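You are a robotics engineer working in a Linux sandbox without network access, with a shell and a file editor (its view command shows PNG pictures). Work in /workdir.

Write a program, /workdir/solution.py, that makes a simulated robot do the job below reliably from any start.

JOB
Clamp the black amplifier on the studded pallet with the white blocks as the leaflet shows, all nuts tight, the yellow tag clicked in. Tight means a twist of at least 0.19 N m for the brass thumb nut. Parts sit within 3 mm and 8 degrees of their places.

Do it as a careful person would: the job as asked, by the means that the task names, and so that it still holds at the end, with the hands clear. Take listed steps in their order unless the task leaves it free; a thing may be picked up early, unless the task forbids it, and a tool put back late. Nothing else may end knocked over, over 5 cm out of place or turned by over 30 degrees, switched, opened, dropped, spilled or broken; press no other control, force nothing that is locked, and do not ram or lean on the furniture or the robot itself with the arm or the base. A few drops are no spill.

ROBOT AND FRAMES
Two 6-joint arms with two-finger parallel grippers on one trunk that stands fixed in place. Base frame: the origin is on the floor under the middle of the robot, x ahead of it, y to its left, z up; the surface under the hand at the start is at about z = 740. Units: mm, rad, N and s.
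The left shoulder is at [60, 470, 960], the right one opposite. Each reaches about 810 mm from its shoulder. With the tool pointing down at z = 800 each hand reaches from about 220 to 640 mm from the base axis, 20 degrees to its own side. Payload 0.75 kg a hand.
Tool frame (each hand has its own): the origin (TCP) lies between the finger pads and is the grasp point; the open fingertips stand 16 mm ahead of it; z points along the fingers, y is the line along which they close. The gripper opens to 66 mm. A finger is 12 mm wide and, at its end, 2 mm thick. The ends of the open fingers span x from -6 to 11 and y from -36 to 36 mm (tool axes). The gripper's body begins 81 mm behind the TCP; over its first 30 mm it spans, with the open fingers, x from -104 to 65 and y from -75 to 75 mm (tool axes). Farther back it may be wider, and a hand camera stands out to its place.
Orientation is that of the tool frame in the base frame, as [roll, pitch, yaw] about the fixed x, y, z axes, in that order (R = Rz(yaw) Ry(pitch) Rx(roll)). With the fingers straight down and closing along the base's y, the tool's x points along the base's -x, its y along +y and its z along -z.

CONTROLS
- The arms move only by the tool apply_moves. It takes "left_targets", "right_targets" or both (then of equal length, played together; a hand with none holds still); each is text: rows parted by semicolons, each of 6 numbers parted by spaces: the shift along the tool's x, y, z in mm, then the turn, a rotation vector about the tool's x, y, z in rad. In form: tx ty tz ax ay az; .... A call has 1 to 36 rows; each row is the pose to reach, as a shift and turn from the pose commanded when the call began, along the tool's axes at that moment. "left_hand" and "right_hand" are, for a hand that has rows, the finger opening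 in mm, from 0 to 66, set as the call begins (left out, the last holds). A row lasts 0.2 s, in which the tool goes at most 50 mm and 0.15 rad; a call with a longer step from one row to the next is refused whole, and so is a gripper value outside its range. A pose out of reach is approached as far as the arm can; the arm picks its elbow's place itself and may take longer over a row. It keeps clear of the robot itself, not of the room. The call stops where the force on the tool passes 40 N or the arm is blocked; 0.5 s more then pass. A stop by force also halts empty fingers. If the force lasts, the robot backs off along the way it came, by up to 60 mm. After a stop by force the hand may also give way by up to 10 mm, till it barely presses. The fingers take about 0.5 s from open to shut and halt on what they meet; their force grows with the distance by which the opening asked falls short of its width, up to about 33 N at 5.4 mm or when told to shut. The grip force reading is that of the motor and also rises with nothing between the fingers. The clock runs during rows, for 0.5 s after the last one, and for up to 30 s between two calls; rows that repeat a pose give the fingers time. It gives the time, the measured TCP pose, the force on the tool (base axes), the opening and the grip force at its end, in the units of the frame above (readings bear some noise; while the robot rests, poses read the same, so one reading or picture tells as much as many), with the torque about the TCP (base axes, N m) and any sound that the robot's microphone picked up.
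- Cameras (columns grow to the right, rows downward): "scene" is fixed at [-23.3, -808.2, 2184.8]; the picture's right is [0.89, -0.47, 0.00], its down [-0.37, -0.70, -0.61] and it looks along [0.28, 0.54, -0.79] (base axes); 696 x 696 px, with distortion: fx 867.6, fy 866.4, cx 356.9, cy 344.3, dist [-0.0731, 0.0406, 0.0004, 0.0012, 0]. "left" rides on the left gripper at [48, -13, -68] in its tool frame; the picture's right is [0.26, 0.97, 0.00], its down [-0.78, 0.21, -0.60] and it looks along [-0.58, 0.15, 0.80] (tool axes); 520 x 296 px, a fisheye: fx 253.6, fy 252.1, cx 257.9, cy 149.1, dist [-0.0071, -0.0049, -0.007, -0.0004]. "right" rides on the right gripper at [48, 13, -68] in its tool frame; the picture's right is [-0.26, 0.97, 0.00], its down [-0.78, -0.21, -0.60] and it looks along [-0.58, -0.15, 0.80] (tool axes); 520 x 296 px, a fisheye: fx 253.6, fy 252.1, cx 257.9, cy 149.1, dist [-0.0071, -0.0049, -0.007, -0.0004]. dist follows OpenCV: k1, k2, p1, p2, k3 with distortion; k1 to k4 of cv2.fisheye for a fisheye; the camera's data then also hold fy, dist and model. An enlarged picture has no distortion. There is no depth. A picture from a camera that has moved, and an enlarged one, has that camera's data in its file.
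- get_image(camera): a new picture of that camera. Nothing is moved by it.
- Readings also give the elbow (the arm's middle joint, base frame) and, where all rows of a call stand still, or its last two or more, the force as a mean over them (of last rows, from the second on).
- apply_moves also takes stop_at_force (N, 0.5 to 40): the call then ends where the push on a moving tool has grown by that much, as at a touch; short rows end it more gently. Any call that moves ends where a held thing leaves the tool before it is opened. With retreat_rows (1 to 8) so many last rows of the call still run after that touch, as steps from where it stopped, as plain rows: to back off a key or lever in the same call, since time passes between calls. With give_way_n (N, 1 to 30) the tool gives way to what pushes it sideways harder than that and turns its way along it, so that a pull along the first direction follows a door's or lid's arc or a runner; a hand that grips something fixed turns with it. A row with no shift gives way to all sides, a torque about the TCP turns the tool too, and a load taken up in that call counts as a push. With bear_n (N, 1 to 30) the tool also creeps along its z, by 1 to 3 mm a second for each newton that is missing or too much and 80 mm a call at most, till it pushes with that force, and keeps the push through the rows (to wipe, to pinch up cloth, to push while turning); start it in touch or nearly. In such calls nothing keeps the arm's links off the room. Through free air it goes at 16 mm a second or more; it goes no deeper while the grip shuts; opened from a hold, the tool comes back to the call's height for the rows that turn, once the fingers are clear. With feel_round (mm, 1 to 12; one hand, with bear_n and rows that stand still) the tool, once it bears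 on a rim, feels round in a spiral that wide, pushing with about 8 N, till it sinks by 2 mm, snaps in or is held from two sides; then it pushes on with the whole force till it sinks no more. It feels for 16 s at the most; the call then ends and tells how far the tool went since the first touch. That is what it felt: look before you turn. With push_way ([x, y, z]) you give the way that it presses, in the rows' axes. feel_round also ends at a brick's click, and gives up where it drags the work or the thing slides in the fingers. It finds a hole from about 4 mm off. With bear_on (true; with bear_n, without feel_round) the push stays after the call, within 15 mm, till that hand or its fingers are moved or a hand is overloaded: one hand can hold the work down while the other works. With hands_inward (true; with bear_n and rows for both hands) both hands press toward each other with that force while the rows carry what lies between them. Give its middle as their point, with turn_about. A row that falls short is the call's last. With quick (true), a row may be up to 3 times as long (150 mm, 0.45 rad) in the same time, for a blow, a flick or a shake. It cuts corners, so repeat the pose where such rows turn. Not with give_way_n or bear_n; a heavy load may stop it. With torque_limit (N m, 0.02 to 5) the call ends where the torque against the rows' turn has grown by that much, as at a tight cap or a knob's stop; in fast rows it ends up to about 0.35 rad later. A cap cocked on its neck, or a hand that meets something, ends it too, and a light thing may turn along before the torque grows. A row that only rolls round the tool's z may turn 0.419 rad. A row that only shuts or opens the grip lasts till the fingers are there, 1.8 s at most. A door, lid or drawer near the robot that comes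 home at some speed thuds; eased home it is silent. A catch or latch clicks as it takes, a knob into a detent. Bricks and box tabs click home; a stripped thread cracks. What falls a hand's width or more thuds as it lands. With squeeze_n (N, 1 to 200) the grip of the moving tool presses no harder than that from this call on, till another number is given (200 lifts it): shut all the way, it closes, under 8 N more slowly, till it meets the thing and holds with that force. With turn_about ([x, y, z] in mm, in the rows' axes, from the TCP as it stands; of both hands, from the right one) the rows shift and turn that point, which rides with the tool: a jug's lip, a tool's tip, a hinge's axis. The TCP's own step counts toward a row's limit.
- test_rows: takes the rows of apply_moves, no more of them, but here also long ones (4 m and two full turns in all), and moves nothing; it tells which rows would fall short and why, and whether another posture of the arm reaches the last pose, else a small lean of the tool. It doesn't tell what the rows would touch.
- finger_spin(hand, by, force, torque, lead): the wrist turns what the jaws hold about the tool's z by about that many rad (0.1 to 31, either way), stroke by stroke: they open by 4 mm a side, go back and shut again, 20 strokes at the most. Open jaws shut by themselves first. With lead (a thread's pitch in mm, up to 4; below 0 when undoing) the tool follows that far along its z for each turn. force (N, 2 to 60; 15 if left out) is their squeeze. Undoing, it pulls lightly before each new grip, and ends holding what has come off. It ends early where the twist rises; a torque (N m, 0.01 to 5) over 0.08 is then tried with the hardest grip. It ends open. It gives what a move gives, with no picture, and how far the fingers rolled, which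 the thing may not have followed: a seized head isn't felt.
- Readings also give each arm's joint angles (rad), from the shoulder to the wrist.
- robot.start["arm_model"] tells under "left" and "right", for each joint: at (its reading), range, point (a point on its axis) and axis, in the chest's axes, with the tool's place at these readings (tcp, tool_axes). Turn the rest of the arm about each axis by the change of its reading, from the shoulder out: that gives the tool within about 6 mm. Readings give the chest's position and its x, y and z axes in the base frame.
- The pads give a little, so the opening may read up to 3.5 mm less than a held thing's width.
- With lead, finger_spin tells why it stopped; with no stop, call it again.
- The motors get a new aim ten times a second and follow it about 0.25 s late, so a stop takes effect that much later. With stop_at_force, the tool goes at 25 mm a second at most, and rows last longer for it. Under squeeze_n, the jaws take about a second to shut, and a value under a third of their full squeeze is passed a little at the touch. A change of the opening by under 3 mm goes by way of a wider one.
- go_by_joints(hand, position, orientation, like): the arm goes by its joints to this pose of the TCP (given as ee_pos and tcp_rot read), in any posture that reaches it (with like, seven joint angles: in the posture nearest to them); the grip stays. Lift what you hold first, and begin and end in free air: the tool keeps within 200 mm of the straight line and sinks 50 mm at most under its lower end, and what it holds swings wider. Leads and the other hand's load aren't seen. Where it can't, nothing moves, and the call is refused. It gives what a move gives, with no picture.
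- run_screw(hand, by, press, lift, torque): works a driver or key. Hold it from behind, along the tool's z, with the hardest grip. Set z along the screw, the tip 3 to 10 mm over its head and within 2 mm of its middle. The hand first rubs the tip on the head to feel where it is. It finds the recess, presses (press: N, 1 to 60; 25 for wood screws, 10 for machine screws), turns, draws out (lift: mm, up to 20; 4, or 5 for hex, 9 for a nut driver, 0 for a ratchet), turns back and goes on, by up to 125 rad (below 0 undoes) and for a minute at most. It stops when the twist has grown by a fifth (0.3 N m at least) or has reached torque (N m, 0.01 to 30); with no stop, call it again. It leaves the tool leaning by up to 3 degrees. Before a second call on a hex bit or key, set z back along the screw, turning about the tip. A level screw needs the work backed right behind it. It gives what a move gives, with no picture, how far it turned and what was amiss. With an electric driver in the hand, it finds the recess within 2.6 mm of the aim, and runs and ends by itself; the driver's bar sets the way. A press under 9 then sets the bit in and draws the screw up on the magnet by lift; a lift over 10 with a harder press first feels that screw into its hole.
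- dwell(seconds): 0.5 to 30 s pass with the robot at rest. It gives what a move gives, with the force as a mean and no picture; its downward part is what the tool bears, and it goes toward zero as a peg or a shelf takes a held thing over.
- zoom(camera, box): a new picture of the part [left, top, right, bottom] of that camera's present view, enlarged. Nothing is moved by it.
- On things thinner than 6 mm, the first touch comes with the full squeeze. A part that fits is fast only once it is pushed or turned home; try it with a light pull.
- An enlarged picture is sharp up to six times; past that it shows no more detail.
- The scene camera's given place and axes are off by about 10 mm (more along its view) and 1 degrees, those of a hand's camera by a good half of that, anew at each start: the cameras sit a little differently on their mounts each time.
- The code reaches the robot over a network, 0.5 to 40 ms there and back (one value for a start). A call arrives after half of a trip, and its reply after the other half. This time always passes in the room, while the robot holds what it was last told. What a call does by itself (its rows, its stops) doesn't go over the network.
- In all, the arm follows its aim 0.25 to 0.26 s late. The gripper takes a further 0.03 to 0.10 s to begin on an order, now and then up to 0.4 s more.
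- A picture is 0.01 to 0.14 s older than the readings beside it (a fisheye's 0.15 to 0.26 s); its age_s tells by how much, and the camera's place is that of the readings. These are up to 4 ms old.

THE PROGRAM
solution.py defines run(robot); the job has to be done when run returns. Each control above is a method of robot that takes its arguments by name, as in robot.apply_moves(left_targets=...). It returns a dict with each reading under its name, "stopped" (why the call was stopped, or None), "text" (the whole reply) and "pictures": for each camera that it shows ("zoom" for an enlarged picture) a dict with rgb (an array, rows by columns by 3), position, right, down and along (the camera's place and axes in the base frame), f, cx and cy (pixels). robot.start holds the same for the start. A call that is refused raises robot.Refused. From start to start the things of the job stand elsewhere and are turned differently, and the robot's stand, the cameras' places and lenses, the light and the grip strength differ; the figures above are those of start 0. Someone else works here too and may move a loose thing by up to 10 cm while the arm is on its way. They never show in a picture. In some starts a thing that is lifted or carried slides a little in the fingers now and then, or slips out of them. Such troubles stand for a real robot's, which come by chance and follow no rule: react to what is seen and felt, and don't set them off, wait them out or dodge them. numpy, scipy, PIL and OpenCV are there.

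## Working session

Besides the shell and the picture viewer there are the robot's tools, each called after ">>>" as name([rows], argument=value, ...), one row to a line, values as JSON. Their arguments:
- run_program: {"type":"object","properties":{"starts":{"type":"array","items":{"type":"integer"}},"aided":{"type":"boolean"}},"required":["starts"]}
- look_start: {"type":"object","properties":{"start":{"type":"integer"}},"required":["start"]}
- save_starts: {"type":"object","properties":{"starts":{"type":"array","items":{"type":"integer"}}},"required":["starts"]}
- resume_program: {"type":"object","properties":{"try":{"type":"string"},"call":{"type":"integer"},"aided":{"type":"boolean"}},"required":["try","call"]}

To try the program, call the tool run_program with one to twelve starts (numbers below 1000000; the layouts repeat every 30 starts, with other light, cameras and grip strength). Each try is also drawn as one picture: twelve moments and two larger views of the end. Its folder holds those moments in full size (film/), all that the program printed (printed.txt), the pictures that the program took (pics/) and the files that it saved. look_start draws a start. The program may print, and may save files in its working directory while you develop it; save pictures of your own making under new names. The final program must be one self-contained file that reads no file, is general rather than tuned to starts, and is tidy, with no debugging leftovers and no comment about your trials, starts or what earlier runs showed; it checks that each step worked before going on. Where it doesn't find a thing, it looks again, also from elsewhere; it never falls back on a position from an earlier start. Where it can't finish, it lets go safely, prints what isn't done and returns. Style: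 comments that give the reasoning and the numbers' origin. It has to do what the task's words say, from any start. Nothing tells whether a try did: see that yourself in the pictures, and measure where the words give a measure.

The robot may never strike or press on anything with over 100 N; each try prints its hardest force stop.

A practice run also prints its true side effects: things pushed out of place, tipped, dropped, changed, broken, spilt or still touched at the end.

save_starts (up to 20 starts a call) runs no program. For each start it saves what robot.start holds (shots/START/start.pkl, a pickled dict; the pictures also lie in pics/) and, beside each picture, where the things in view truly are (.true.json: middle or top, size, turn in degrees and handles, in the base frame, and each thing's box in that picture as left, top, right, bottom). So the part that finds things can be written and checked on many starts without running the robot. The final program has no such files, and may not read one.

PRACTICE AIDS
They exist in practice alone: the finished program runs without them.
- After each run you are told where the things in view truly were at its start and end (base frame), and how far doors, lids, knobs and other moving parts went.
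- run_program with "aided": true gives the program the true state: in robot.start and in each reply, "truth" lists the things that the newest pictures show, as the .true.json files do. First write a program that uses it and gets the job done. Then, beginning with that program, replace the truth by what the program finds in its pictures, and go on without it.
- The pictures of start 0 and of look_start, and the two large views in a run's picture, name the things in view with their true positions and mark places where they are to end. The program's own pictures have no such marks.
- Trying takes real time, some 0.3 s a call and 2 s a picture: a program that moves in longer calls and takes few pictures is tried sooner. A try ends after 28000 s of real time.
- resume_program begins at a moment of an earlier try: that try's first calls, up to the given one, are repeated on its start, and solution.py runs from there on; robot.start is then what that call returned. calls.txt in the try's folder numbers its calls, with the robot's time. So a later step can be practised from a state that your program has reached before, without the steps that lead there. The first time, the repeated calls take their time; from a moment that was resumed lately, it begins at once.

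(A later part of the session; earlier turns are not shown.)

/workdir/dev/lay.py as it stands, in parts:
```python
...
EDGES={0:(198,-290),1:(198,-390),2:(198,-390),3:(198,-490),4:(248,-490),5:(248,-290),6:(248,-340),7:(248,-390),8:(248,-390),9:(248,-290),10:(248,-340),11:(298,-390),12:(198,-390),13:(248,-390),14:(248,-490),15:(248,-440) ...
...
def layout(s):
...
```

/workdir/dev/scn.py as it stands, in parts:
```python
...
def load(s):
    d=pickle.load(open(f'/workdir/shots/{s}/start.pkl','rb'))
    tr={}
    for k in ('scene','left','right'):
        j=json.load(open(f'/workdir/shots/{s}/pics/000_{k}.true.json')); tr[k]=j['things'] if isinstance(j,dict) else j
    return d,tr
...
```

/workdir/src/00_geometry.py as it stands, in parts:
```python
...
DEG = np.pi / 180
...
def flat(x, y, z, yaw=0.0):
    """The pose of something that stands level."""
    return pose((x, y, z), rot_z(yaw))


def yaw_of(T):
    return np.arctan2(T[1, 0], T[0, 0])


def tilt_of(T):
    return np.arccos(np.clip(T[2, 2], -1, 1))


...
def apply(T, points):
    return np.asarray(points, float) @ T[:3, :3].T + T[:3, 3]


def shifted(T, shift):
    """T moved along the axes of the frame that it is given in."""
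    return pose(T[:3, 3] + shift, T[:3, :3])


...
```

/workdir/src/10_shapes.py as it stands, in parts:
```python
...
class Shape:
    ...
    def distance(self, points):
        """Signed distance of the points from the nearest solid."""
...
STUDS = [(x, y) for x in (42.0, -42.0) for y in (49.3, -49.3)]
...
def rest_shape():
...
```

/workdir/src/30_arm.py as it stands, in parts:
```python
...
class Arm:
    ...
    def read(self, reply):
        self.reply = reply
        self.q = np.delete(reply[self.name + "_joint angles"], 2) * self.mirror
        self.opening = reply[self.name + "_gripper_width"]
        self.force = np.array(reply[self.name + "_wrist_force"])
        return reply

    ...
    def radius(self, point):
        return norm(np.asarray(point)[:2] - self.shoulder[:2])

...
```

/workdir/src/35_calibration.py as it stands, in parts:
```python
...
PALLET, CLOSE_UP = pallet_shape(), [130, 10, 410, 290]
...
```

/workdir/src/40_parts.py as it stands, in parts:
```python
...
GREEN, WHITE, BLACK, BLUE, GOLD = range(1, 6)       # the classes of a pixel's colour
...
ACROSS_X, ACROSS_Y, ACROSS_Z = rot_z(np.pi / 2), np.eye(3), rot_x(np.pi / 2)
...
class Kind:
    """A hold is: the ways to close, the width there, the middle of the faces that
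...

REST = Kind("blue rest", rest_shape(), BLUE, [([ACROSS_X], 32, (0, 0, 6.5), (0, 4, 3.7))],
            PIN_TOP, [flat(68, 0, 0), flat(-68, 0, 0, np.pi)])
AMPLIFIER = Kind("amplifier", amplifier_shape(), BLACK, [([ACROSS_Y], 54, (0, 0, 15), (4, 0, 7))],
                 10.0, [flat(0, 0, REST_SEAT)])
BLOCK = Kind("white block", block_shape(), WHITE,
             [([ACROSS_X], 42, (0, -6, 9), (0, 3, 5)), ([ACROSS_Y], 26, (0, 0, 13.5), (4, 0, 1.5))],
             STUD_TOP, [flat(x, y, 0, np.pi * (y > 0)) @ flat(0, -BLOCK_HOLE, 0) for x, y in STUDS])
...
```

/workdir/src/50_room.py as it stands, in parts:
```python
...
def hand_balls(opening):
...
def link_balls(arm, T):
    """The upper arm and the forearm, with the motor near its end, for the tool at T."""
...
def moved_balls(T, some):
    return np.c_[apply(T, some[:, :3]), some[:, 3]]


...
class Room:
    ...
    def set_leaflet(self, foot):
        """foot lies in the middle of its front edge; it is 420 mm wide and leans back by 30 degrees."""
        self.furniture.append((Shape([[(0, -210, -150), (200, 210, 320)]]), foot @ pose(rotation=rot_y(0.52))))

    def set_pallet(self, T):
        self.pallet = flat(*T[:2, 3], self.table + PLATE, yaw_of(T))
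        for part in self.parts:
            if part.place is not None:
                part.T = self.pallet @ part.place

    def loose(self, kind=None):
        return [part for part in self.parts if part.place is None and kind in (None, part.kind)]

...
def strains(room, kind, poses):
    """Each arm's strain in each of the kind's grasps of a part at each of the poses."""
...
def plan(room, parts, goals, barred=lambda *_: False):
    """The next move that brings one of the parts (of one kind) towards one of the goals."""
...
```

```bash
cd /workdir; cat src/50_room.py; cat dev/debug.py dev/lib.py dev/lay.py dev/build.sh
```

```text
# ---------------------------------------------------------------------------
# What is where, and which moves keep clear of it.
# ---------------------------------------------------------------------------

def balls(low, high, radius=16.0):
    """Balls (x, y, z, radius) that fill a box and stand some mm out of it."""
    low, high = np.array(low) + 8, np.array(high) - 8
    lines = [np.linspace(a, b, int((b - a) / 20) + 2) for a, b in zip(low, high)]
    return [(*centre, radius) for centre in itertools.product(*lines)]


# The gripper behind its fingers, as seen in the scene camera: rail, motor, the
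# bracket on one side, the camera on the other, and the wrist.
GRIPPER = np.array(balls((-28, -77, -103), (25, 77, -68)) + balls((-45, -35, -135), (20, 35, -100))
                   + balls((-125, -28, -140), (-40, 28, -88)) + balls((33, -28, -85), (63, 28, -53))
                   + [(0, 0, z, 40) for z in (-150, -175, -200)])


@functools.lru_cache
def hand_balls(opening):
    fingers = []
    for back in (0, 3, 6, 10, 14, 19, 24, 30, 37, 45, 54, 64):
        x0, x1, y0, y1 = Fingers(opening).section(back)
        fingers += [(x, s * y, FINGER_TIP - back, 0.06 * back) for x in np.linspace(x0, x1, 3 + back // 12)
                    for y in np.linspace(y0, y1 + (6 if back > 40 else 0), 2 + back // 25) for s in (1, -1)]
    return np.vstack([fingers, GRIPPER])


def link_balls(arm, T):
    """The upper arm and the forearm, with the motor near its end, for the tool at T."""
    q = inverse(arm.shoulder, T)
    elbow = arm.shoulder + UPPER_ARM * (rot_z(q[0]) @ rot_y(q[1] + BEND))[:, 2]
    wrist = T[:3, 3] - HAND * T[:3, 2]
    return np.r_[np.c_[np.linspace(arm.shoulder, elbow, 10), np.full(10, 45)],
                 np.c_[np.linspace(elbow, wrist, 13), [45] * 4 + [32] * 5 + [48] * 3 + [40]]]


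def moved_balls(T, some):
    return np.c_[apply(T, some[:, :3]), some[:, 3]]


def backed(T, distance):
    """The tool drawn back along its fingers."""
    return shifted(T, -distance * T[:3, 2])


class Room:
    """The table, the pallet, the parts and the furniture, as far as they are known."""

    def __init__(self, arms):
        self.arms, self.parts = arms, []
        self.table, self.pallet = TABLE, None
        self.front = self.right = self.left = None          # the table's edges
        self.furniture = []                                 # (shape, pose)

    def set_table(self, front, right, left):
        self.front, self.right, self.left = front, right, left
        # A tall shelf stands against the table's right edge, from 230 mm behind its front.
        self.furniture = [(Shape([[(230, -1000, 0), (1000, 0, 2000)]]), flat(front, right, 0))]

    def set_leaflet(self, foot):
        """foot lies in the middle of its front edge; it is 420 mm wide and leans back by 30 degrees."""
        self.furniture.append((Shape([[(0, -210, -150), (200, 210, 320)]]), foot @ pose(rotation=rot_y(0.52))))

    def set_pallet(self, T):
        self.pallet = flat(*T[:2, 3], self.table + PLATE, yaw_of(T))
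        for part in self.parts:
            if part.place is not None:
                part.T = self.pallet @ part.place

    def loose(self, kind=None):
        return [part for part in self.parts if part.place is None and kind in (None, part.kind)]

    def fitted(self, kind=None):
        return [part for part in self.parts if part.place is not None and kind in (None, part.kind)]

    def things(self, without=None):
        return [(PALLET, self.pallet)] + [(part.kind.shape, part.T) for part in self.parts if part is not without]

    def gap(self, some, without=None, extra=()):
        """The least room that the balls leave, less the margin that each kind of obstacle needs."""
        points, radii = some[:, :3], some[:, 3]
        height = points[:, 2] - radii - self.table
        gaps = [height.min() + 1]
        gaps += [(shape.distance(apply(inv(T), points)) - radii).min() - 10 for shape, T in self.furniture]
        low = height < 100                                  # nothing on the table is taller
        for shape, T in self.things(without) + list(extra):
            near = low & (norm(points - T[:3, 3], axis=1) - radii < shape.extent + 20)
            if near.any():
                gaps.append((shape.distance(apply(inv(T), points[near])) - radii[near]).min())
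        return min(gaps)

    def arm_gap(self, arm, T, opening, without=None, extra=()):
        return self.gap(np.r_[moved_balls(T, hand_balls(opening)), link_balls(arm, T)], without, extra)

    def roomy_opening(self, arm, T, width, part, at, need):
        """The widest opening at which the hand can come to T round the part, lying at at, and go again."""
        for spare in (16, 10):
            opening = min(width + spare, OPEN)
            if all(self.arm_gap(arm, U, opening, part, [(part.kind.shape, at)]) > need
                   for U in (T, backed(T, 10), backed(T, 25), backed(T, 50), lifted(T, 15), lifted(T, 40))):
                return opening
        return None

    def free_spots(self, part, keep_free=()):
        """Level places where the part may wait, with room for the fingers round it."""
        radius = part.kind.radius
        grid = itertools.product(np.arange(self.front + radius + 15, 640, 30),
                                 np.arange(self.right + radius + 15, self.left - radius - 15, 30))
        spots = np.array([(x, y, self.table) for x, y in grid])
        spots = spots[PALLET.distance(apply(inv(self.pallet), spots)) > radius + 12]
        if radius < 45 and not keep_free:
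            spots = np.r_[spots, apply(self.pallet, [(x, y, 0) for x in (-108, 108) for y in (-90, -45, 0, 45, 90)]
                                       + [(x, y, 0) for x in (-60, 0, 60) for y in (-85, 85)])]
        posts = [(Shape(cylinders=PALLET.cylinders), self.pallet)]
        for shape, T in posts + self.things(part)[1:] + self.furniture + list(keep_free):
            spots = spots[shape.distance(apply(inv(T), spots + 5 * UP)) > radius + 12]
        return spots


# ---------------------------------------------------------------------------
# Planning. Many parts lie where only a leaning hand gets at them, or beyond
# the arm that can fit them; those are put down on the way and taken anew.
# ---------------------------------------------------------------------------

Move = collections.namedtuple("Move", "part arm grasp width opening target is_last cost")
REGRASP = 1.5           # putting a part down on the way counts as much as this strain


def strains(room, kind, poses):
    """Each arm's strain in each of the kind's grasps of a part at each of the poses."""
    table = np.full((len(room.arms), len(poses), len(kind.grasps)), np.inf, np.float32)
    rise = np.einsum("ij,gjk->igk", poses[:, 2, :3], kind.grasps[:, :3, 1:3])
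    i, g = np.nonzero((abs(rise[..., 0]) < 0.4) & (rise[..., 1] < -0.45))     # jaws level, hand from above
    for a, arm in enumerate(room.arms):
        table[a, i, g] = arm.strain(poses[i] @ kind.grasps[g])
    return table


def cheapest_chain(room, parts, goals, waits, need, barred):
    """The first move of the least awkward way from one of the parts to one of the goals.

    Costs come from the reach alone; clearance is checked only along the cheapest
    way, and a grasp that fails is struck out.
    """
    kind = parts[0].kind
    poses = np.array([part.T for part in parts] + list(goals) + list(waits))
    first, ends = len(parts), len(parts) + len(goals)
    cost = strains(room, kind, poses)
    used = np.nonzero(np.isfinite(cost).any((0, 1)))[0]
    cost, openings = cost[:, :, used], {}
    for (a, i, g), value in np.ndenumerate(cost[:, :first]):
        if np.isfinite(value) and barred(room.arms[a], parts[i], kind.grasps[used[g]]):
            cost[a, i, g] += 2 * REGRASP
    while len(used):
        to_go = np.full(len(poses), np.inf, np.float32)
        to_go[first:ends] = 0
        for _ in range(4 if len(waits) else 1):
            held = (cost + to_go[:, None]).min(1)
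            to_go[ends:] = (cost[:, ends:] + held[:, None]).min((0, 2), initial=np.inf) + REGRASP
        held = (cost + to_go[:, None]).min(1)
        total = cost[:, :first] + held[:, None]
        if not np.isfinite(total.min()):
            break
        a, i, g = np.unravel_index(total.argmin(), total.shape)
        part, chain = parts[i], []
        while True:
            j = (cost[a, :, g] + to_go).argmin()
            chain += [(a, i, g), (a, j, g)]
            if j < ends:
                break
            i, (a, g) = j, np.unravel_index((cost[:, j] + held).argmin(), held.shape)
        for a, i, g in chain:
            if (a, i, g) not in openings:
                openings[a, i, g] = room.roomy_opening(room.arms[a], poses[i] @ kind.grasps[used[g]],
                                                       kind.widths[used[g]], part, poses[i], need)
            if openings[a, i, g] is None:
                cost[a, i, g] = np.inf
        if all(openings[link] for link in chain):
            a, j, g = chain[1]
            return Move(part, room.arms[a], kind.grasps[used[g]], kind.widths[used[g]],
                        (openings[chain[0]], openings[chain[1]]), poses[j], j < ends, total.min())
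    return None


def plan(room, parts, goals, barred=lambda *_: False):
    """The next move that brings one of the parts (of one kind) towards one of the goals."""
    kind = parts[0].kind
    if kind.is_round:
        goals = [goal @ turn for goal in goals for turn in TURNS]
    for need in (2.2, 1.0):
        move = cheapest_chain(room, parts, goals, [], need, barred)
        if move is None or move.cost > REGRASP + 0.3:
            spots = room.free_spots(parts[0] if len(parts) == 1 else Part(kind, None))
            # The spots that both arms reach best, and some nearest to each shoulder's side.
            far = np.array([[arm.radius(spot) for spot in spots] for arm in room.arms])
            order = [np.argsort(far.max(0))[:20], *np.argsort(abs(far - 450) + 0.5 * far[::-1], axis=1)[:, :6]]
            waits = [shifted(turn, spot) for spot in spots[np.unique(np.concatenate(order))] for turn in TURNS[::2]]
            move = cheapest_chain(room, parts, goals, waits, need, barred)
        if move:
            return move
    return None


import pickle as _pickle
LOG=[]
def log(*a): LOG.append(a)
def dump(): _pickle.dump(LOG,open('log.pkl','wb'))
def truth_pose(t):
    T=flat(t['centre'][0],t['centre'][1],t['foot_top_z'][0],t['yaw']*DEG)
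    return T@flat(-7,0,12) if 'pallet' in t['name'] else T
def brief(r,arm):
    n=arm.name
    head=[l for l in r['text'].split('\n') if not l.startswith(('left_','right_','chest','clock','left j','right j'))]
    return f"t={r['clock']} p={arm.tool()[:3,3].round(1)} F={r[n+'_wrist_force']} M={r[n+'_ft_torque']} w={r[n+'_gripper_width']} g={r[n+'_grasp_force']} {' | '.join(head)}"
import os,glob,pickle,json,sys,time
os.environ['OMP_NUM_THREADS']='1'; os.environ['OPENBLAS_NUM_THREADS']='1'
for _f in sorted(glob.glob('/workdir/src/*.py')): exec(compile(open(_f).read(),_f,'exec'))
np.set_printoptions(suppress=True,linewidth=200,precision=2)
def draw(pic,items,scale=2):
    im=cv2.resize(pic.rgb[:,:,::-1],None,fx=scale,fy=scale,interpolation=cv2.INTER_CUBIC)
    for it in items:
        shape,T=it[:2]; scr=it[2] if len(it)>2 else ()
        px,n,_,ch,sg=edge_pixels(pic,shape,T,scr)
        for p,c,s in zip(px,ch,sg): cv2.circle(im,tuple(np.int32(((p+.5)*scale-.5)*16)),16,[(0,0,255),(255,0,255)][c] if s else (0,200,0),-1,cv2.LINE_AA,4)
    return im
def grid(ims,n,f='/workdir/dev/a.png'):
    h=max(i.shape[0] for i in ims); w=max(i.shape[1] for i in ims)
    ims=[np.pad(i,((0,h-i.shape[0]),(0,w-i.shape[1]),(0,0))) for i in ims]
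    while len(ims)%n: ims.append(np.zeros_like(ims[0]))
    cv2.imwrite(f,np.vstack([np.hstack(ims[i:i+n]) for i in range(0,len(ims),n)]))
def last(k=-1): return sorted(glob.glob('/workdir/runs/*'))[k]
from scn import *
from debug import log
import builtins
EDGES={0:(198,-290),1:(198,-390),2:(198,-390),3:(198,-490),4:(248,-490),5:(248,-290),6:(248,-340),7:(248,-390),8:(248,-390),9:(248,-290),10:(248,-340),11:(298,-390),12:(198,-390),13:(248,-390),14:(248,-490),15:(248,-440),16:(248,-340),17:(248,-440),18:(198,-290),19:(198,-440),20:(248,-390),21:(198,-290),22:(248,-340),23:(248,-440),24:(198,-390),25:(248,-440),26:(198,-390),27:(198,-490),28:(198,-390),29:(198,-290)}
KINDS={'rest':REST,'amplifier':AMPLIFIER,'block':BLOCK,'nut':NUT,'tag':TAG}
def tpose(t):
    T=flat(t['centre'][0],t['centre'][1],t['foot_top_z'][0],t['yaw']*DEG)
    return T@flat(-7,0,12) if 'pallet' in t['name'] else T
def layout(s):
    d,tr=load(s); R=type('R',(),{'start':d}); room=Room([Arm(R,'left'),Arm(R,'right')])
    f,r=EDGES[s]; room.set_table(f,r,r+780); seen={}
    for k in tr:
        for t in tr[k]: seen[(t['name'],*t['centre'])]=t
    for t in seen.values():
        if 'pallet' in t['name']: room.set_pallet(tpose(t))
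        if 'leaflet' in t['name']: room.set_leaflet(flat(*t['centre'][:2],740,t['yaw']*DEG+np.pi/2)@flat(-96,0,0))
        for k in KINDS:
            if k in t['name']: room.parts.append(Part(KINDS[k],tpose(t)))
    return room
if __name__=='__main__':
    for s in range(30):
        room=layout(s); print(s,len(room.parts),len(room.furniture),end='; ')
#!/bin/bash
cd /workdir; cat src/*.py dev/debug.py "$@" > solution.py; python -c "import ast;ast.parse(open('/workdir/solution.py').read())"
```

```bash
cd /workdir; cat dev/e_common.py dev/e5.py; cat dev/scn.py dev/show.py; ls shots | head -50; ls shots/0 shots/0/*
```

```text
def park(arm): arm.go(pointing(arm.shoulder+rot_z(-arm.side*.9)@[240,0,-20],-arm.side*.9),opening=OPEN)
SH=dict(rest=rest_shape(),amplifier=amplifier_shape(),block=block_shape(),nut=nut_shape(),tag=tag_shape())
def setup(robot):
    arms=[Arm(robot,'left'),Arm(robot,'right')]
    tr=robot.start['truth']
    pal=[truth_pose(t) for t in tr if 'pallet' in t['name']][0]
    for a in arms: a.set_aim(); park(a)
    cal=Calibration(arms,pal@flat(5,-5,0,.02))
    for a in arms: cal.tour(a); park(a)
    print('pallet',cal.x[24:].round(3).tolist(),'chi',(cal.residuals(cal.x)**2).sum(),len(cal.views))
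    for a in arms: print(a.errors.round(5).tolist())
    return arms,flat(*cal.x[24:])
def fit_world(pic,shape,T,cov,screens=(),name=''):
    back=inv(pic.pose); scr=[(s,back@t) for s,t in screens]
    f=locate(pic,shape,back@T,cov,scr); log('fit',name,f.T,f.matched,f.visible,back@T)
    print('  fit',name,f.matched,f.visible,(step_of(inv(T)@pic.pose@f.T)/[1,1,1,DEG,DEG,DEG]).round(1).tolist())
    return pic.pose@f.T
def mm(A,T): return (A.miss(T)/[1,1,1,DEG,DEG,DEG]).round(1).tolist()
GR=dict(rest=(0,(0,0),2.0,48),amplifier=(np.pi/2,(0,0),7,66),block=(0,(0,-6),4,58),nut=(None,(0,0),20.5,40),tag=(None,(0,0),7.5,42))
def grasp_pose(kind,yaw,lean):
    a,(x,y),z,w=GR[kind]
    return pose((x,y,z+5*abs(np.sin(lean))),rot_z(yaw)@rot_y(np.pi-lean))@pose((0 if kind=="nut" else -3,0,-16))
def goals(kind,goal): return [goal@flat(0,0,0,a) for a in (np.arange(24)*np.pi/12 if kind in('nut','tag') else [0])]
def choose(A,kind,T,goal):
    a=GR[kind][0]; best=(1e9,None,None)
    for yaw in (np.arange(24)*np.pi/12 if a is None else [a+np.pi/2,a-np.pi/2]):
        for lean in ([0] if kind=='nut' else np.arange(-40,41,5)*DEG):
            G=grasp_pose(kind,yaw,lean)
            if not (A.reaches(T@G) and A.reaches(lifted(T@G,70))): continue
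            for g in goals(kind,goal):
                c=abs(lean)*10+abs(A.joints(T@G)[5])*.3+abs(A.joints(g@G)[5])*.3
                if c<best[0] and A.reaches(g@G) and A.reaches(lifted(g@G,20)): best=(c,G,g)
    return best[1:]
def pick(A,kind,T,G):
    A.go(lifted(A.tool(),max(0,860-A.tool()[2,3])),lifted(T@G,100),lifted(T@G,50),opening=GR[kind][3],rest=4)
    T=fit_world(A.look(),SH[kind],T,spread((3,3,1.5),(.4,.4,4)),name=kind)
    T=flat(*T[:3,3],yaw_of(T))
    A.go(lifted(T@G,25),step=20); A.settle(lifted(T@G,25),1.2,2); A.go(lifted(T@G,1),step=6); print('  at',mm(A,T@G)); A.settle(T@G)
    print('  grip',brief(A.grip(0),A)); H=inv(A.tool())@T
    A.go(lifted(T@G,70),step=25,rest=2)
    return H
def hover(A,kind,H,P,local,h,placed):
    A.go(A.nearest(lifted(P@local@inv(H),75)),A.nearest(lifted(P@local@inv(H),h+12)),rest=4); print('  hover',mm(A,lifted(P@local@inv(H),h+12)))
    pic=A.look(); S=fit_world(pic,SH[kind],A.tool()@H,spread(1.5,2),name=kind+' held'); H=inv(A.tool())@S
    Ps=fit_world(pic,PALLET,P,spread(2,.5),[(SH[kind],S)]+[(s,P@t) for s,t in placed],'pallet')
    z=A.look(CLOSE_UP); S2=fit_world(z,SH[kind],S,spread(1.5,2),name=kind+' held zoom'); H=inv(A.tool())@S2
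    return H,Ps,Ps@local@inv(H)
def fresh(robot,kind):
    return [truth_pose(t) for c in ('scene',) for t in robot.get_image(camera=c)['truth'] if kind in t['name']]
def run(robot):
  try:
    L,R=Arm(robot,'left'),Arm(robot,'right')
    R.errors=np.array([0.00879, -0.0028, 0.00452, -0.00178, -0.02443, 0.01421, 0.7334, 3.06588, 6.75729, 0.00493, 0.00913, -0.00941])
    P=flat(399.5,29,752.6,-1.569); placed=[(SH['amplifier'],flat(0,0,9,0))]; A=R; A.set_aim()
    kind='tag'; local=flat(*RING,0); T=flat(619,-55,740); G,g=choose(A,kind,T,P@local); local=inv(P)@g; print('lean',180-tilt_of(G)/DEG)
    H=pick(A,kind,T,G); H,Ps,goal=hover(A,kind,H,P,local,6,placed); h=6
    A.go(lifted(goal,h+3),step=4); A.settle(lifted(goal,h+3),.6); print('  above',mm(A,lifted(goal,h+3)))
    for d in (3,6,9): print('  down',d,brief(A.go(lifted(goal,h-d),step=2,rest=2),A),mm(A,goal))
    A.go(A.tool()); A.grip(40); A.go(lifted(goal,40),step=10)
    p=apply(Ps,(*RING,16)); T=pointing(p,A.heading(p))@pose((-3,0,-16)); A.go(lifted(T,30),rest=4)
    fit_world(A.look(CLOSE_UP),SH['tag'],Ps@local,spread(2,2),name='tag set')
    A.grip(8); A.go(lifted(T,6),step=5); A.settle(lifted(T,6))
    def force(q,F):
        J=np.array([forward(A.shoulder,q+s)[:3,3]-forward(A.shoulder,q)[:3,3] for s in 1e-5*np.eye(6)])/1e-5
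        return J@F/1000
    K=np.array([300,300,200,30,30,20.])
    A.go(lifted(T,0),step=2); q=A.q
    for F in (5,10,14,18,22,26,30):
        aim=q-A.sag(q)+force(q,np.array([0,0,-F]))/K
        r=A.play([aim]*3); print(F,brief(r,A),mm(A,T))
        if 'click' in r['text']: break
    A.go(lifted(T,30),rest=4,opening=40); fit_world(A.look(CLOSE_UP),SH['tag'],Ps@local,spread(2,2),name='tag pressed')
    print([k for k in r if 'left' not in k and 'right' not in k])
  finally: dump()
from lib import *
from scipy.optimize import least_squares
def load(s):
    d=pickle.load(open(f'/workdir/shots/{s}/start.pkl','rb'))
    tr={}
    for k in ('scene','left','right'):
        j=json.load(open(f'/workdir/shots/{s}/pics/000_{k}.true.json')); tr[k]=j['things'] if isinstance(j,dict) else j
    return d,tr
def true_scene(s):
    d,tr=load(s); p=Picture(d['pictures']['scene'])
    ts=[t for t in tr['scene'] if max(t['size'])<80 and 'box' in t]
    X=np.array([t['centre'] for t in ts]); U=np.array([[(t['box'][0]+t['box'][2])/2,(t['box'][1]+t['box'][3])/2] for t in ts])
    f=lambda x:np.r_[(p.project(apply(inv(p.pose@motion(x)),X))-U).ravel(),x[:3]/10,x[3:]/DEG]
    p.pose=p.pose@motion(least_squares(f,np.zeros(6),loss='cauchy').x); return p,tr
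def ortho(p,z,x0=100,x1=1000,y0=-700,y1=700,res=2):
    X,Y=np.meshgrid(np.arange(x1,x0,-res),np.arange(y1,y0,-res),indexing='ij')
    px=p.project(apply(inv(p.pose),np.dstack([X,Y,0*X+z])))
    return cv2.remap(p.rgb[:,:,::-1],px.astype(np.float32),None,cv2.INTER_LINEAR)
if __name__=='__main__':
    ims=[]
    for s in range(30):
        p,tr=true_scene(s); im=ortho(p,740,res=4.5)
        for y in (-500,-400,0,500): cv2.line(im,(int((700-y)/4.5),0),(int((700-y)/4.5),200),(0,0,255))
        for x in (200,400,700): cv2.line(im,(0,int((1000-x)/4.5)),(320,int((1000-x)/4.5)),(0,255,255))
        cv2.putText(im,str(s),(3,15),0,.6,(255,0,255),2); ims.append(im)
        print(s,p.pose[:3,3].round(),[(t['name'][:7],t['centre'],t['yaw']) for t in tr['scene'] if not any(k in t['name'] for k in('pallet','rest','ampl','block','nut','tag'))][:3])
    grid(ims,5)
from lib import *
SH=dict(rest=rest_shape(),amplifier=amplifier_shape(),block=block_shape(),nut=nut_shape(),tag=tag_shape(),pallet=PALLET)
def looks(d):
    L=pickle.load(open(d+'/log.pkl','rb')); out=[]
    class R: start=pickle.load(open('/workdir/shots/2/start.pkl','rb'))
    for l in L:
        if l[0]=='look':
            A=Arm(R,l[1]); A.q,A.errors,A.opening=l[2:5]; p=Picture(l[5]); p.pose=A.tool()@A.eye(); Fingers(A.opening).mask(p,A.eye()); p.arm=A; p.fits=[]; out.append(p)
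        if l[0]=='fit': out[-1].fits.append(l[1:])
    return out
def overlay(p,scale=1.5): return draw(p,[(SH[f[0].split()[0]],f[1]) for f in p.fits],scale)
0
1
10
11
12
13
14
15
16
17
18
19
2
20
21
22
23
24
25
26
27
28
29
3
4
5
6
7
8
9
shots/0/start.pkl

shots/0:
pics
start.pkl

shots/0/pics:
000_left.json
000_left.png
000_left.true.json
000_right.json
000_right.png
000_right.true.json
000_scene.json
000_scene.png
000_scene.true.json
```

View /workdir/start0/pics/000_scene.png

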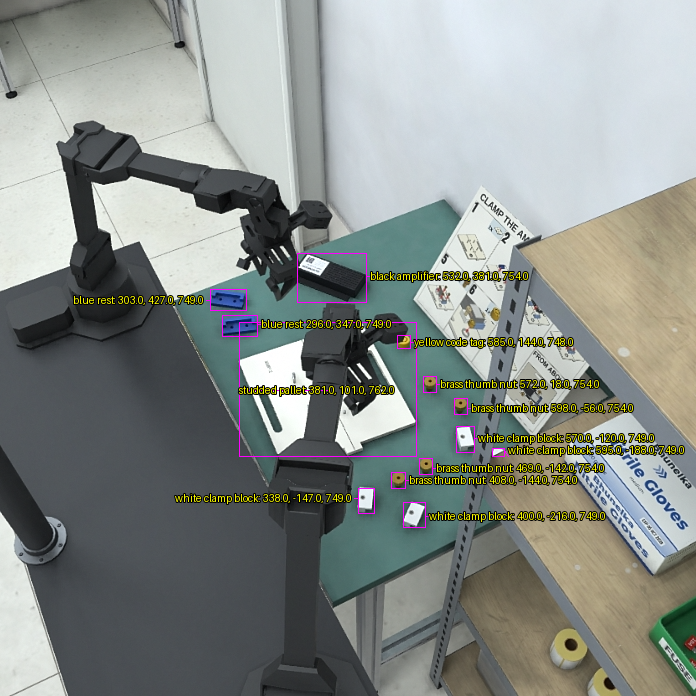

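```bash
cd /workdir/dev; cat > t14.py <<'E'
from lay import *
for s in range(30):
    room=layout(s); P=room.pallet
    st=apply(P,[(x,y,0) for x,y in STUDS]); r=np.array([[a.radius(p) for p in st] for a in room.arms]).min(0)
    far=[(p.kind.name[:9],p.T[:2,3].round().astype(int).tolist(),int(min(a.radius(p.T[:3,3]) for a in room.arms))) for p in room.parts if min(a.radius(p.T[:3,3]) for a in room.arms)>640]
    print(s,EDGES[s],P[:2,3].round(),round(yaw_of(P)/DEG),r.round(),far)
E
python t14.py
```

```text
0 (198, -290) [382. 108.] -95 [549. 482. 495. 420.] [('thumb nut', [572, 18], 682), ('thumb nut', [598, -56], 678)]
1 (198, -390) [400.  24.] -89 [598. 537. 560. 498.] [('thumb nut', [607, -111], 654), ('yellow ta', [608, 85], 669)]
2 (198, -390) [397.   0.] -90 [577. 516. 577. 516.] []
3 (198, -490) [ 360. -109.] -90 [473. 406. 533. 475.] [('yellow ta', [610, -132], 645)]
4 (248, -490) [ 424. -106.] -1 [580. 513. 525. 450.] []
5 (248, -290) [432.  98.] -88 [590. 527. 533. 462.] [('thumb nut', [626, 147], 651)]
6 (248, -340) [437.  63.] -89 [619. 557. 560. 491.] [('blue rest', [713, 351], 663), ('thumb nut', [632, -9], 734), ('yellow ta', [634, 135], 664)]
7 (248, -390) [447.   0.] -90 [611. 545. 611. 545.] [('thumb nut', [620, 9], 725)]
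8 (248, -390) [410.  -3.] -91 [582. 521. 589. 525.] [('thumb nut', [616, -3], 726), ('thumb nut', [660, -167], 672), ('thumb nut', [668, -110], 706)]
9 (248, -290) [438.  94.] -88 [597. 534. 540. 469.] [('thumb nut', [661, -230], 647), ('thumb nut', [634, 15], 732), ('yellow ta', [622, 128], 657)]
10 (248, -340) [414.  54.] -86 [609. 554. 545. 483.] [('blue rest', [618, 148], 644), ('thumb nut', [627, 42], 710), ('thumb nut', [630, -121], 668)]
11 (298, -390) [498.  -4.] -91 [645. 575. 652. 581.] [('white blo', [686, -176], 691), ('thumb nut', [682, -105], 721)]
12 (198, -390) [365.  91.] 95 [424. 483. 498. 549.] [('blue rest', [594, 66], 669), ('yellow ta', [669, 255], 645)]
13 (248, -390) [510. -16.] 83 [598. 676. 576. 640.] [('yellow ta', [677, 252], 654)]
14 (248, -490) [414. -57.] -88 [550. 480. 608. 545.] [('amplifier', [674, 179], 679), ('white blo', [656, -164], 669), ('thumb nut', [630, -17], 728)]
15 (248, -440) [430. -50.] -90 [565. 496. 624. 562.] [('thumb nut', [608, -22], 707), ('thumb nut', [692, -344], 644), ('yellow ta', [613, -94], 668)]
16 (248, -340) [523.  19.] -89 [681. 609. 654. 582.] []
17 (248, -440) [429. -52.] -87 [566. 493. 622. 557.] []
18 (198, -290) [368.  90.] -89 [553. 496. 491. 426.] [('white blo', [600, -108], 650)]
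19 (198, -440) [386. -45.] -93 [533. 474. 599. 546.] [('blue rest', [585, 12], 696), ('yellow ta', [598, -87], 660)]
20 (248, -390) [414.   4.] -86 [595. 527. 580. 523.] [('thumb nut', [614, -131], 649)]
21 (198, -290) [397. 100.] -90 [565. 503. 507. 436.] [('thumb nut', [595, 52], 678), ('thumb nut', [603, -91], 662)]
22 (248, -340) [495.  32.] -178 [600. 552. 660. 613.] [('yellow ta', [679, 272], 649)]
23 (248, -440) [435. -46.] -89 [572. 502. 630. 567.] [('thumb nut', [623, 30], 714), ('thumb nut', [645, -196], 645)]
24 (198, -390) [398.  30.] -90 [600. 541. 555. 492.] [('yellow ta', [619, -55], 696)]
25 (248, -440) [403. -10.] -90 [573. 511. 588. 527.] [('thumb nut', [644, -84], 700), ('thumb nut', [732, -368], 679)]
26 (198, -390) [366.   4.] -91 [558. 503. 554. 495.] [('thumb nut', [581, -51], 668), ('thumb nut', [578, 58], 661)]
27 (198, -490) [385. -90.] -89 [505. 436. 564. 503.] []
28 (198, -390) [455.   1.] -102 [604. 555. 630. 549.] []
29 (198, -290) [382. 107.] -90 [549. 488. 491. 421.] []
```

```bash
cd /workdir/dev; cat > t15.py <<'E'
from lay import *
def corners(P): return apply(P,[(x,y,0) for x in (-140,140) for y in (-137,137)]+[(153,0,0)])
def swept(room,d,m=10):
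    out=[]
    for p in room.loose():
        pts=apply(p.T,p.kind.points); pts[:,2]=746
        if min(PALLET.distance(apply(inv(shifted(room.pallet,s*d)),pts)).min() for s in np.linspace(.3,1,6))<m: out.append(p)
    return out
def worst(room,P):
    st=apply(P,[(x,y,0) for x,y in STUDS]); return np.array([[a.radius(p) for p in st] for a in room.arms]).min(0).max()
for s in range(30):
    room=layout(s); P=room.pallet
    gap=min(PALLET.distance(apply(inv(P),np.c_[apply(p.T,p.kind.points)[:,:2],np.full(len(p.kind.points),746)])).min() for p in room.parts)
    if worst(room,P)<582: print(s,'ok',round(gap)); continue
    best=[]
    for dx in range(-160,1,5):
        for dy in range(-160,161,10):
            d=np.array([dx,dy,0.]); Q=shifted(P,d)
            if worst(room,Q)<572 and worst(room,shifted(Q,(5,0,0)))>=572: 
                b=swept(room,d); best.append((norm(d)+40*len(b),dx,dy,[p.kind.name for p in b],round(corners(Q)[:,0].min()-room.front)))
    print(s,round(gap),round(worst(room,P)),min(best)[1:])
E
python t15.py
```

```text
0 ok 48
1 28 598 (-30, -10, [], 32)
2 ok 18
3 ok 37
4 ok 26
5 31 590 (-20, 10, [], 22)
6 29 619 (-50, 20, [], -1)
7 17 611 (-60, 0, [], 2)
8 16 589 (-30, 0, [], -7)
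9 30 597 (-20, 20, [], 28)
10 36 609 (-25, 30, [], -6)
11 21 652 (-115, 0, [], -54)
12 ok 45
13 32 676 (-125, 30, ['blue rest', 'white block'], -16)
14 24 608 (-35, -20, [], -11)
15 22 624 (-70, -10, [], -25)
16 17 681 (-135, -20, ['blue rest', 'white block', 'thumb nut'], 0)
17 22 622 (-35, -40, [], 1)
18 ok 23
19 20 599 (-20, -20, [], 24)
20 38 595 (-25, -10, [], -6)
21 ok 22
22 32 660 (-135, 0, ['white block'], -41)
23 22 630 (-45, -40, [], 2)
24 19 600 (-20, -20, [], 43)
25 26 588 (-15, 10, [], 3)
26 ok 29
27 ok 40
28 51 630 (-75, 10, [], 19)
29 ok 36
```

```bash
cd /workdir/dev; cat > t16.py <<'E'
from lay import *
import sys
D={1:(-30,-10),5:(-20,10),6:(-50,20),7:(-60,0),8:(-30,0),9:(-20,20),10:(-25,30),11:(-115,0),14:(-35,-20),15:(-70,-10),17:(-35,-40),19:(-20,-20),20:(-25,-10),23:(-45,-40),24:(-20,-20),25:(-15,10),28:(-75,10)}
for s in [int(a) for a in sys.argv[1:]] or range(30):
    if s in (13,16,22): continue
    room=layout(s); room.set_pallet(shifted(room.pallet,(*D.get(s,(0,0)),0)))
    if len(room.furniture)<2:
        x=max(p.T[0,3] for p in room.parts if abs(p.T[1,3]-room.right-390)<230)+60; room.set_leaflet(flat(x,room.right+390,740))
    t0=time.time(); out=''
    for kind in STEPS:
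        free=list(kind.places); out+=' '+kind.name.split()[-1]+':'
        n=0
        while free:
            m=plan(room,room.loose(kind),[room.pallet@p for p in free]); n+=1
            if m is None or n>12: out+=' FAIL'+str([p.T[:2,3].round().tolist() for p in room.loose(kind)]); break
            l1=180-tilt_of(m.part.T@m.grasp)/DEG
            out+=f" {m.arm.name[0]}{l1:.0f}"+('' if m.is_last else '>')
            m.part.T=m.target
            if m.is_last:
                i=np.argmin([norm((room.pallet@p)[:3,3]-m.target[:3,3]) for p in free]); m.part.place=free.pop(i)
    print(s,f'{time.time()-t0:.0f}s',out,flush=True)
E
timeout 550 python t16.py
```

```text
0 11s  rest: l0 l0 amplifier: l0 block: r30 r0> l30 r15> l30 r15> l8 nut: r8 r22 r30 l30 tag: l15
1 15s  rest: l0 l0> r0 amplifier: l0 block: r30 r30 r8 r15> l8 nut: r0 r0 r22 r22 tag: l22
2 11s  rest: l0 l0> r0 amplifier: l0 block: r30 r30 FAIL[[346.0, -223.0], [292.0, -251.0]] nut: r0 r0 r15 r22 tag: l15
3 6s  rest: l0 l0> r0 amplifier: l22 block: r30 r30 r30 r8 nut: r0 r0 r0 r8 tag: r15
4 15s  rest: l0> r0 l0> r0 amplifier: l0> r30 block: r30 r0> l30 r0> l30 r0> r30 nut: r0 r0 r0 r8 tag: l0> r0
5 14s  rest: l0 l8> l0 amplifier: l0 block: r30 r0> l30 r0> l8 r15> l8 nut: r8 l22 r30 r0> l8 tag: l0
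6 18s  rest: l0 l22> l0 amplifier: l0 block: r30 r0> l30 r0> l15 r38> l8 nut: r0 r15 r22 r52> l0 tag: l22
7 12s  rest: l0 l0> r0 amplifier: l0 block: r30 r30 r8 r15> l8 nut: r0 r0 r8 l45 tag: l15
8 15s  rest: l0 l0> r0 amplifier: l0 block: r30 r0> r30 r8 r15> l8 nut: r8 r22 r38 r45 tag: l15
9 27s  rest: l0 l15 amplifier: l0 block: r30 r0> l30 r8> l8 FAIL[[519.0, -243.0]] nut: r15 r30 r52 l52 tag: l22
10 10s  rest: l0 FAIL[[618.0, 148.0]] amplifier: l0 block: r30 r0> l30 r0> l30 r15> l8 nut: r0 r15 r22 l38 tag: l0
11 13s  rest: l0 l0> r0 amplifier: l0 block: r30 r0> r30 r8 FAIL[[686.0, -176.0]] nut: r0 r0 r22 r45 tag: l15
12 14s  rest: l0 FAIL[[594.0, 66.0]] amplifier: l0 block: r30 r0> l30 r15> l30 FAIL[[533.0, -356.0]] nut: r0 r15 r22 r30 tag: l22
14 15s  rest: l0 l0> r0 amplifier: l38> l15 block: r30 r0> r30 r8 r30> r8 nut: r0 r0 r0 r45 tag: r30
15 6s  rest: l0 l0> r0 amplifier: l8 block: r30 r30 r30 r8 nut: r0 r0 r22 r38 tag: r22
17 11s  rest: l0 l0> r0 amplifier: l22 block: r30 r30 r8 r8 nut: r0 r0 r0 r8 tag: l0> r0
18 14s  rest: l0 l0 amplifier: l0 block: r30 r0> l30 r22> l30 r30> l8 nut: r0 r15 r22 r30 tag: l0
19 26s  rest: l0 l38> l0> r0 amplifier: l15 block: r0> r30 r0> r30 r8> l30 r30> r8 nut: r0 r0 r8 r8 tag: r22
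20 21s  rest: l0 l0> r0 amplifier: l0 block: r30 r0> r30 r8> l8 r8> r8 nut: r0 r0 r22 r22 tag: l15
21 22s  rest: l0 l0 amplifier: l0 block: r0> r30 r0> l30 r15> l8 r22> l8 nut: r8 r22 l30 r30 tag: l0
23 15s  rest: l0 l8> l0> r0 amplifier: l22 block: r30 r30 r8 r15> r8 nut: r0 r0 r15 l38 tag: r30
24 17s  rest: l0 l0> r0 amplifier: l0 block: r30 r30 r8> r8 r22> l8 nut: r0 r0 r8 r15 tag: r38
25 20s  rest: l0 l0> r0 amplifier: l8 block: r30 r0> r30 r15> l8 r38> r8 nut: r0 r0 r38 r45 tag: l15
26 29s  rest: l0 l0> r0 amplifier: l0 block: r30 r0> r30 r0> r8 r15> l8 nut: r0 l22 r22 r30 tag: l8
27 23s  rest: l0 l0> r0 amplifier: l22 block: r0> l30 r0> r30 r0> r8 r8> r8 nut: r0 r0 r0 r15 tag: l8> r0
28 11s  rest: l0 l0> r0 amplifier: l0 block: r30 r30 r8 r22> l8 nut: r0 r0 r8 r30 tag: l8
29 12s  rest: l0 l0 amplifier: l0 block: r30 r8> l30 r15> l30 r15> l8 nut: r8 l15 r30 r0> l0 tag: l15
```

```bash
cd /workdir/dev; sed -i 's/\[(\[ACROSS_X\], 42, (0, -6, 9), (0, 3, 5))/[([ACROSS_X], 42, (0, -7.8, 9.5), (0, 2, 4.5))/' ../src/40_parts.py; timeout 550 python t16.py 0 2 9 10 11 12 19 27; python - <<'E'
from lay import *
for s in (13,19,27,28,29):
    room=layout(s); T=room.furniture[1][1]; print(s,EDGES[s],T[:3,3],yaw_of(T)/DEG,[t for k in load(s)[1].values() for t in k if 'leaflet' in t['name']][0])
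E
```

```text
0 2s  rest: l0 l0 amplifier: l0 block: r15 l30 r0> l0 r15> l0 nut: r8 r22 r30 l30 tag: l15
2 5s  rest: l0 l0> r0 amplifier: l0 block: r0 r8 r8 r15> l0 nut: r0 r0 r15 r22 tag: l15
9 20s  rest: l0 l15 amplifier: l0 block: r22 r0> l0 r8> l0 r38> l8 nut: r15 r30 r52 l52 tag: l22
10 4s  rest: l0 FAIL[[618.0, 148.0]] amplifier: l0 block: r8 r8> l8 r8> l15 r15> l8 nut: r0 r15 r22 l38 tag: l0
11 5s  rest: l0 l0> r0 amplifier: l0 block: r0 r8 r8 FAIL[[686.0, -176.0]] nut: r0 r0 r22 r45 tag: l15
12 4s  rest: l0 FAIL[[594.0, 66.0]] amplifier: l0 block: r8 r0> l0 r15> l0 FAIL[[533.0, -356.0]] nut: r0 r15 r22 r30 tag: l22
19 4s  rest: l0 l38> l0> r0 amplifier: l15 block: r0 r0 r8> r8 r30> l0 nut: r0 r0 r8 r8 tag: r22
27 3s  rest: l0 l0> r0 amplifier: l22 block: r8 r8 r8 r8> r0 nut: r0 r0 r0 r15 tag: l8> r0
13 (248, -390) [704. -98. 740.] 0.0 {'name': 'leaflet', 'centre': [800.0, -98.0, 873.0], 'size': [420.0, 193.0, 265.0], 'yaw': -90.0, 'tilt': 0, 'foot_top_z': [740.0, 1005.0], 'box': [435, 175, 645, 399]}
19 (198, -440) [667.53 -43.03 740.  ] 5.999999999999996 {'name': 'leaflet', 'centre': [763.0, -33.0, 873.0], 'size': [420.0, 193.0, 265.0], 'yaw': -84.0, 'tilt': 0, 'foot_top_z': [740.0, 1005.0], 'box': [359, 5, 657, 269]}
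27 (198, -490) [ 667.01 -157.68  740.  ] 1.000000000000001 {'name': 'leaflet', 'centre': [763.0, -156.0, 873.0], 'size': [420.0, 193.0, 265.0], 'yaw': -89.0, 'tilt': 0, 'foot_top_z': [740.0, 1005.0], 'box': [486, 138, 720, 462]}
28 (198, -390) [657.23 -58.3  740.  ] -4.000000000000005 {'name': 'leaflet', 'centre': [753.0, -65.0, 873.0], 'size': [420.0, 193.0, 265.0], 'yaw': -94.0, 'tilt': 0, 'foot_top_z': [740.0, 1005.0], 'box': [11, 127, 276, 400]}
29 (198, -290) [617.01 -14.32 740.  ] -1.000000000000001 {'name': 'leaflet', 'centre': [713.0, -16.0, 873.0], 'size': [420.0, 193.0, 265.0], 'yaw': -91.0, 'tilt': 0, 'foot_top_z': [740.0, 1005.0], 'box': [156, 67, 412, 294]}
```

```bash
cd /workdir/dev; python - <<'E'
import re
s=open('../src/40_parts.py').read()
s=s.replace('''REST = Kind("blue rest", rest_shape(), BLUE, [([ACROSS_X], 32, (0, 0, 6.5), (0, 4, 3.7))],
''','''REST = Kind("blue rest", rest_shape(), BLUE,
            [([ACROSS_X], 32, (0, 0, 6.5), (0, 4, 3.7))]
            + [([ACROSS_Y], 8, (0, y, 14.5), (2, 0, 2)) for y in (32, -32)],       # by a cheek
''')
open('../src/40_parts.py','w').write(s)
E
timeout 550 python t16.py 10 12; python - <<'E'
from lay import *
room=layout(12); p=[p for p in room.parts if abs(p.T[0,3]-533)<2][0]; print(yaw_of(p.T)/DEG,[(q.kind.name,q.T[:2,3]) for q in room.parts if norm(q.T[:2,3]-p.T[:2,3])<130])
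A=room.arms[1]; c=strains(room,BLOCK,p.T[None])[1,0]
for g in np.nonzero(np.isfinite(c))[0]:
    T=p.T@BLOCK.grasps[g]; w=BLOCK.widths[g]
    print(g,w,round(180-tilt_of(T)/DEG),T[:3,2].round(2),round(c[g],2),'hand',round(room.gap(moved_balls(T,hand_balls(w+10)),p),1),'links',round(room.gap(link_balls(A,T)),1),'self',round(room.gap(moved_balls(T,hand_balls(w+10))),1))
E
```

```text
10 4s  rest: l0 FAIL[[618.0, 148.0]] amplifier: l0 block: r8 r8> l8 r8> l15 r15> l8 nut: r0 r15 r22 l38 tag: l0
12 8s  rest: l0 FAIL[[594.0, 66.0]] amplifier: l0 block: r8 r0> l0 r15> l0 FAIL[[533.0, -356.0]] nut: r0 r15 r22 r30 tag: l22
-51.0 [('white block', array([ 533., -356.])), ('thumb nut', array([ 484., -288.])), ('thumb nut', array([ 544., -248.]))]
38 42 38 [ 0.47  0.38 -0.79] 1.03 hand -99.3 links -49.7 self -99.3
39 42 38 [ 0.47  0.38 -0.79] 0.96 hand -102.6 links -46.0 self -102.6
40 42 30 [ 0.39  0.31 -0.87] 0.56 hand -92.5 links -67.9 self -92.5
41 42 30 [ 0.39  0.31 -0.87] 0.57 hand -97.4 links -63.9 self -97.4
42 42 22 [ 0.3   0.24 -0.92] 0.27 hand -84.9 links -79.6 self -84.9
43 42 22 [ 0.3   0.24 -0.92] 0.36 hand -90.2 links -75.6 self -90.2
44 42 15 [ 0.2   0.16 -0.97] 0.11 hand -76.8 links -68.0 self -76.8
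45 42 15 [ 0.2   0.16 -0.97] 0.26 hand -82.3 links -71.4 self -82.3
46 42 8 [ 0.1   0.08 -0.99] 0.03 hand -68.2 links -56.1 self -68.2
47 42 8 [ 0.1   0.08 -0.99] 0.22 hand -73.8 links -59.3 self -73.8
48 42 0 [ 0.  0. -1.] 0.0 hand -59.3 links -40.7 self -59.3
49 42 0 [ 0.  0. -1.] 0.22 hand -66.3 links -44.0 self -66.3
50 42 8 [-0.1  -0.08 -0.99] 0.03 hand -51.9 links -25.3 self -51.9
51 42 8 [-0.1  -0.08 -0.99] 0.27 hand -67.5 links -28.6 self -67.5
52 42 15 [-0.2  -0.16 -0.97] 0.11 hand -44.4 links -17.8 self -44.4
53 42 15 [-0.2  -0.16 -0.97] 0.36 hand -67.5 links -19.9 self -67.5
54 42 22 [-0.3  -0.24 -0.92] 0.24 hand -37.0 links -17.0 self -37.0
55 42 22 [-0.3  -0.24 -0.92] 0.5 hand -55.7 links -15.9 self -55.7
56 42 30 [-0.39 -0.31 -0.87] 0.43 hand -29.8 links -17.6 self -29.8
57 42 30 [-0.39 -0.31 -0.87] 0.69 hand -43.2 links -18.1 self -43.2
128 26 60 [ 0.55 -0.67 -0.5 ] 2.03 hand -17.7 links 84.2 self -17.7
129 26 60 [ 0.55 -0.67 -0.5 ] 1.88 hand -50.2 links 79.0 self -50.2
130 26 52 [ 0.5  -0.62 -0.61] 1.58 hand -16.1 links 85.0 self -16.1
131 26 52 [ 0.5  -0.62 -0.61] 1.46 hand -29.4 links 88.2 self -29.4
132 26 45 [ 0.44 -0.55 -0.71] 1.18 hand -14.9 links 69.2 self -14.9
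133 26 45 [ 0.44 -0.55 -0.71] 1.08 hand -15.6 links 72.8 self -15.6
134 26 38 [ 0.38 -0.47 -0.79] 0.83 hand -27.5 links 51.9 self -27.5
135 26 38 [ 0.38 -0.47 -0.79] 0.76 hand -12.0 links 55.7 self -12.0
136 26 30 [ 0.31 -0.39 -0.87] 0.53 hand -43.4 links 33.7 self -43.4
137 26 30 [ 0.31 -0.39 -0.87] 0.49 hand -11.2 links 37.7 self -11.2
138 26 22 [ 0.24 -0.3  -0.92] 0.3 hand -58.6 links 15.6 self -58.6
139 26 22 [ 0.24 -0.3  -0.92] 0.29 hand -20.2 links 19.5 self -20.2
140 26 15 [ 0.16 -0.2  -0.97] 0.14 hand -72.9 links -2.7 self -72.9
141 26 15 [ 0.16 -0.2  -0.97] 0.15 hand -28.9 links 1.3 self -28.9
142 26 8 [ 0.08 -0.1  -0.99] 0.04 hand -86.1 links -21.4 self -86.1
143 26 8 [ 0.08 -0.1  -0.99] 0.08 hand -37.3 links -17.3 self -37.3
144 26 0 [ 0. -0. -1.] 0.01 hand -97.8 links -40.2 self -97.8
145 26 0 [ 0. -0. -1.] 0.07 hand -46.3 links -36.2 self -46.3
146 26 8 [-0.08  0.1  -0.99] 0.03 hand -111.7 links -59.0 self -111.7
147 26 8 [-0.08  0.1  -0.99] 0.12 hand -57.1 links -55.0 self -57.1
148 26 15 [-0.16  0.2  -0.97] 0.12 hand -123.6 links -77.4 self -123.6
149 26 15 [-0.16  0.2  -0.97] 0.22 hand -67.5 links -73.4 self -67.5
150 26 22 [-0.24  0.3  -0.92] 0.25 hand -133.6 links -95.1 self -133.6
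151 26 22 [-0.24  0.3  -0.92] 0.37 hand -77.3 links -91.3 self -77.3
152 26 30 [-0.31  0.39 -0.87] 0.45 hand -141.3 links -111.9 self -141.3
153 26 30 [-0.31  0.39 -0.87] 0.57 hand -96.4 links -108.3 self -96.4
154 26 38 [-0.38  0.47 -0.79] 0.7 hand -146.7 links -127.5 self -146.7
155 26 38 [-0.38  0.47 -0.79] 0.83 hand -114.4 links -124.2 self -114.4
156 26 45 [-0.44  0.55 -0.71] 1.0 hand -149.7 links -141.9 self -149.7
157 26 45 [-0.44  0.55 -0.71] 1.13 hand -130.9 links -138.7 self -130.9
```

```bash
cd /workdir; python -c "
import cv2,numpy as np
ims=[cv2.imread(f'shots/{s}/pics/000_scene.png') for s in (12,13,27)]
cv2.imwrite('dev/a.png',np.hstack([cv2.resize(i,(560,560),interpolation=cv2.INTER_AREA) for i in ims]))"
```

```text
(no output)
```

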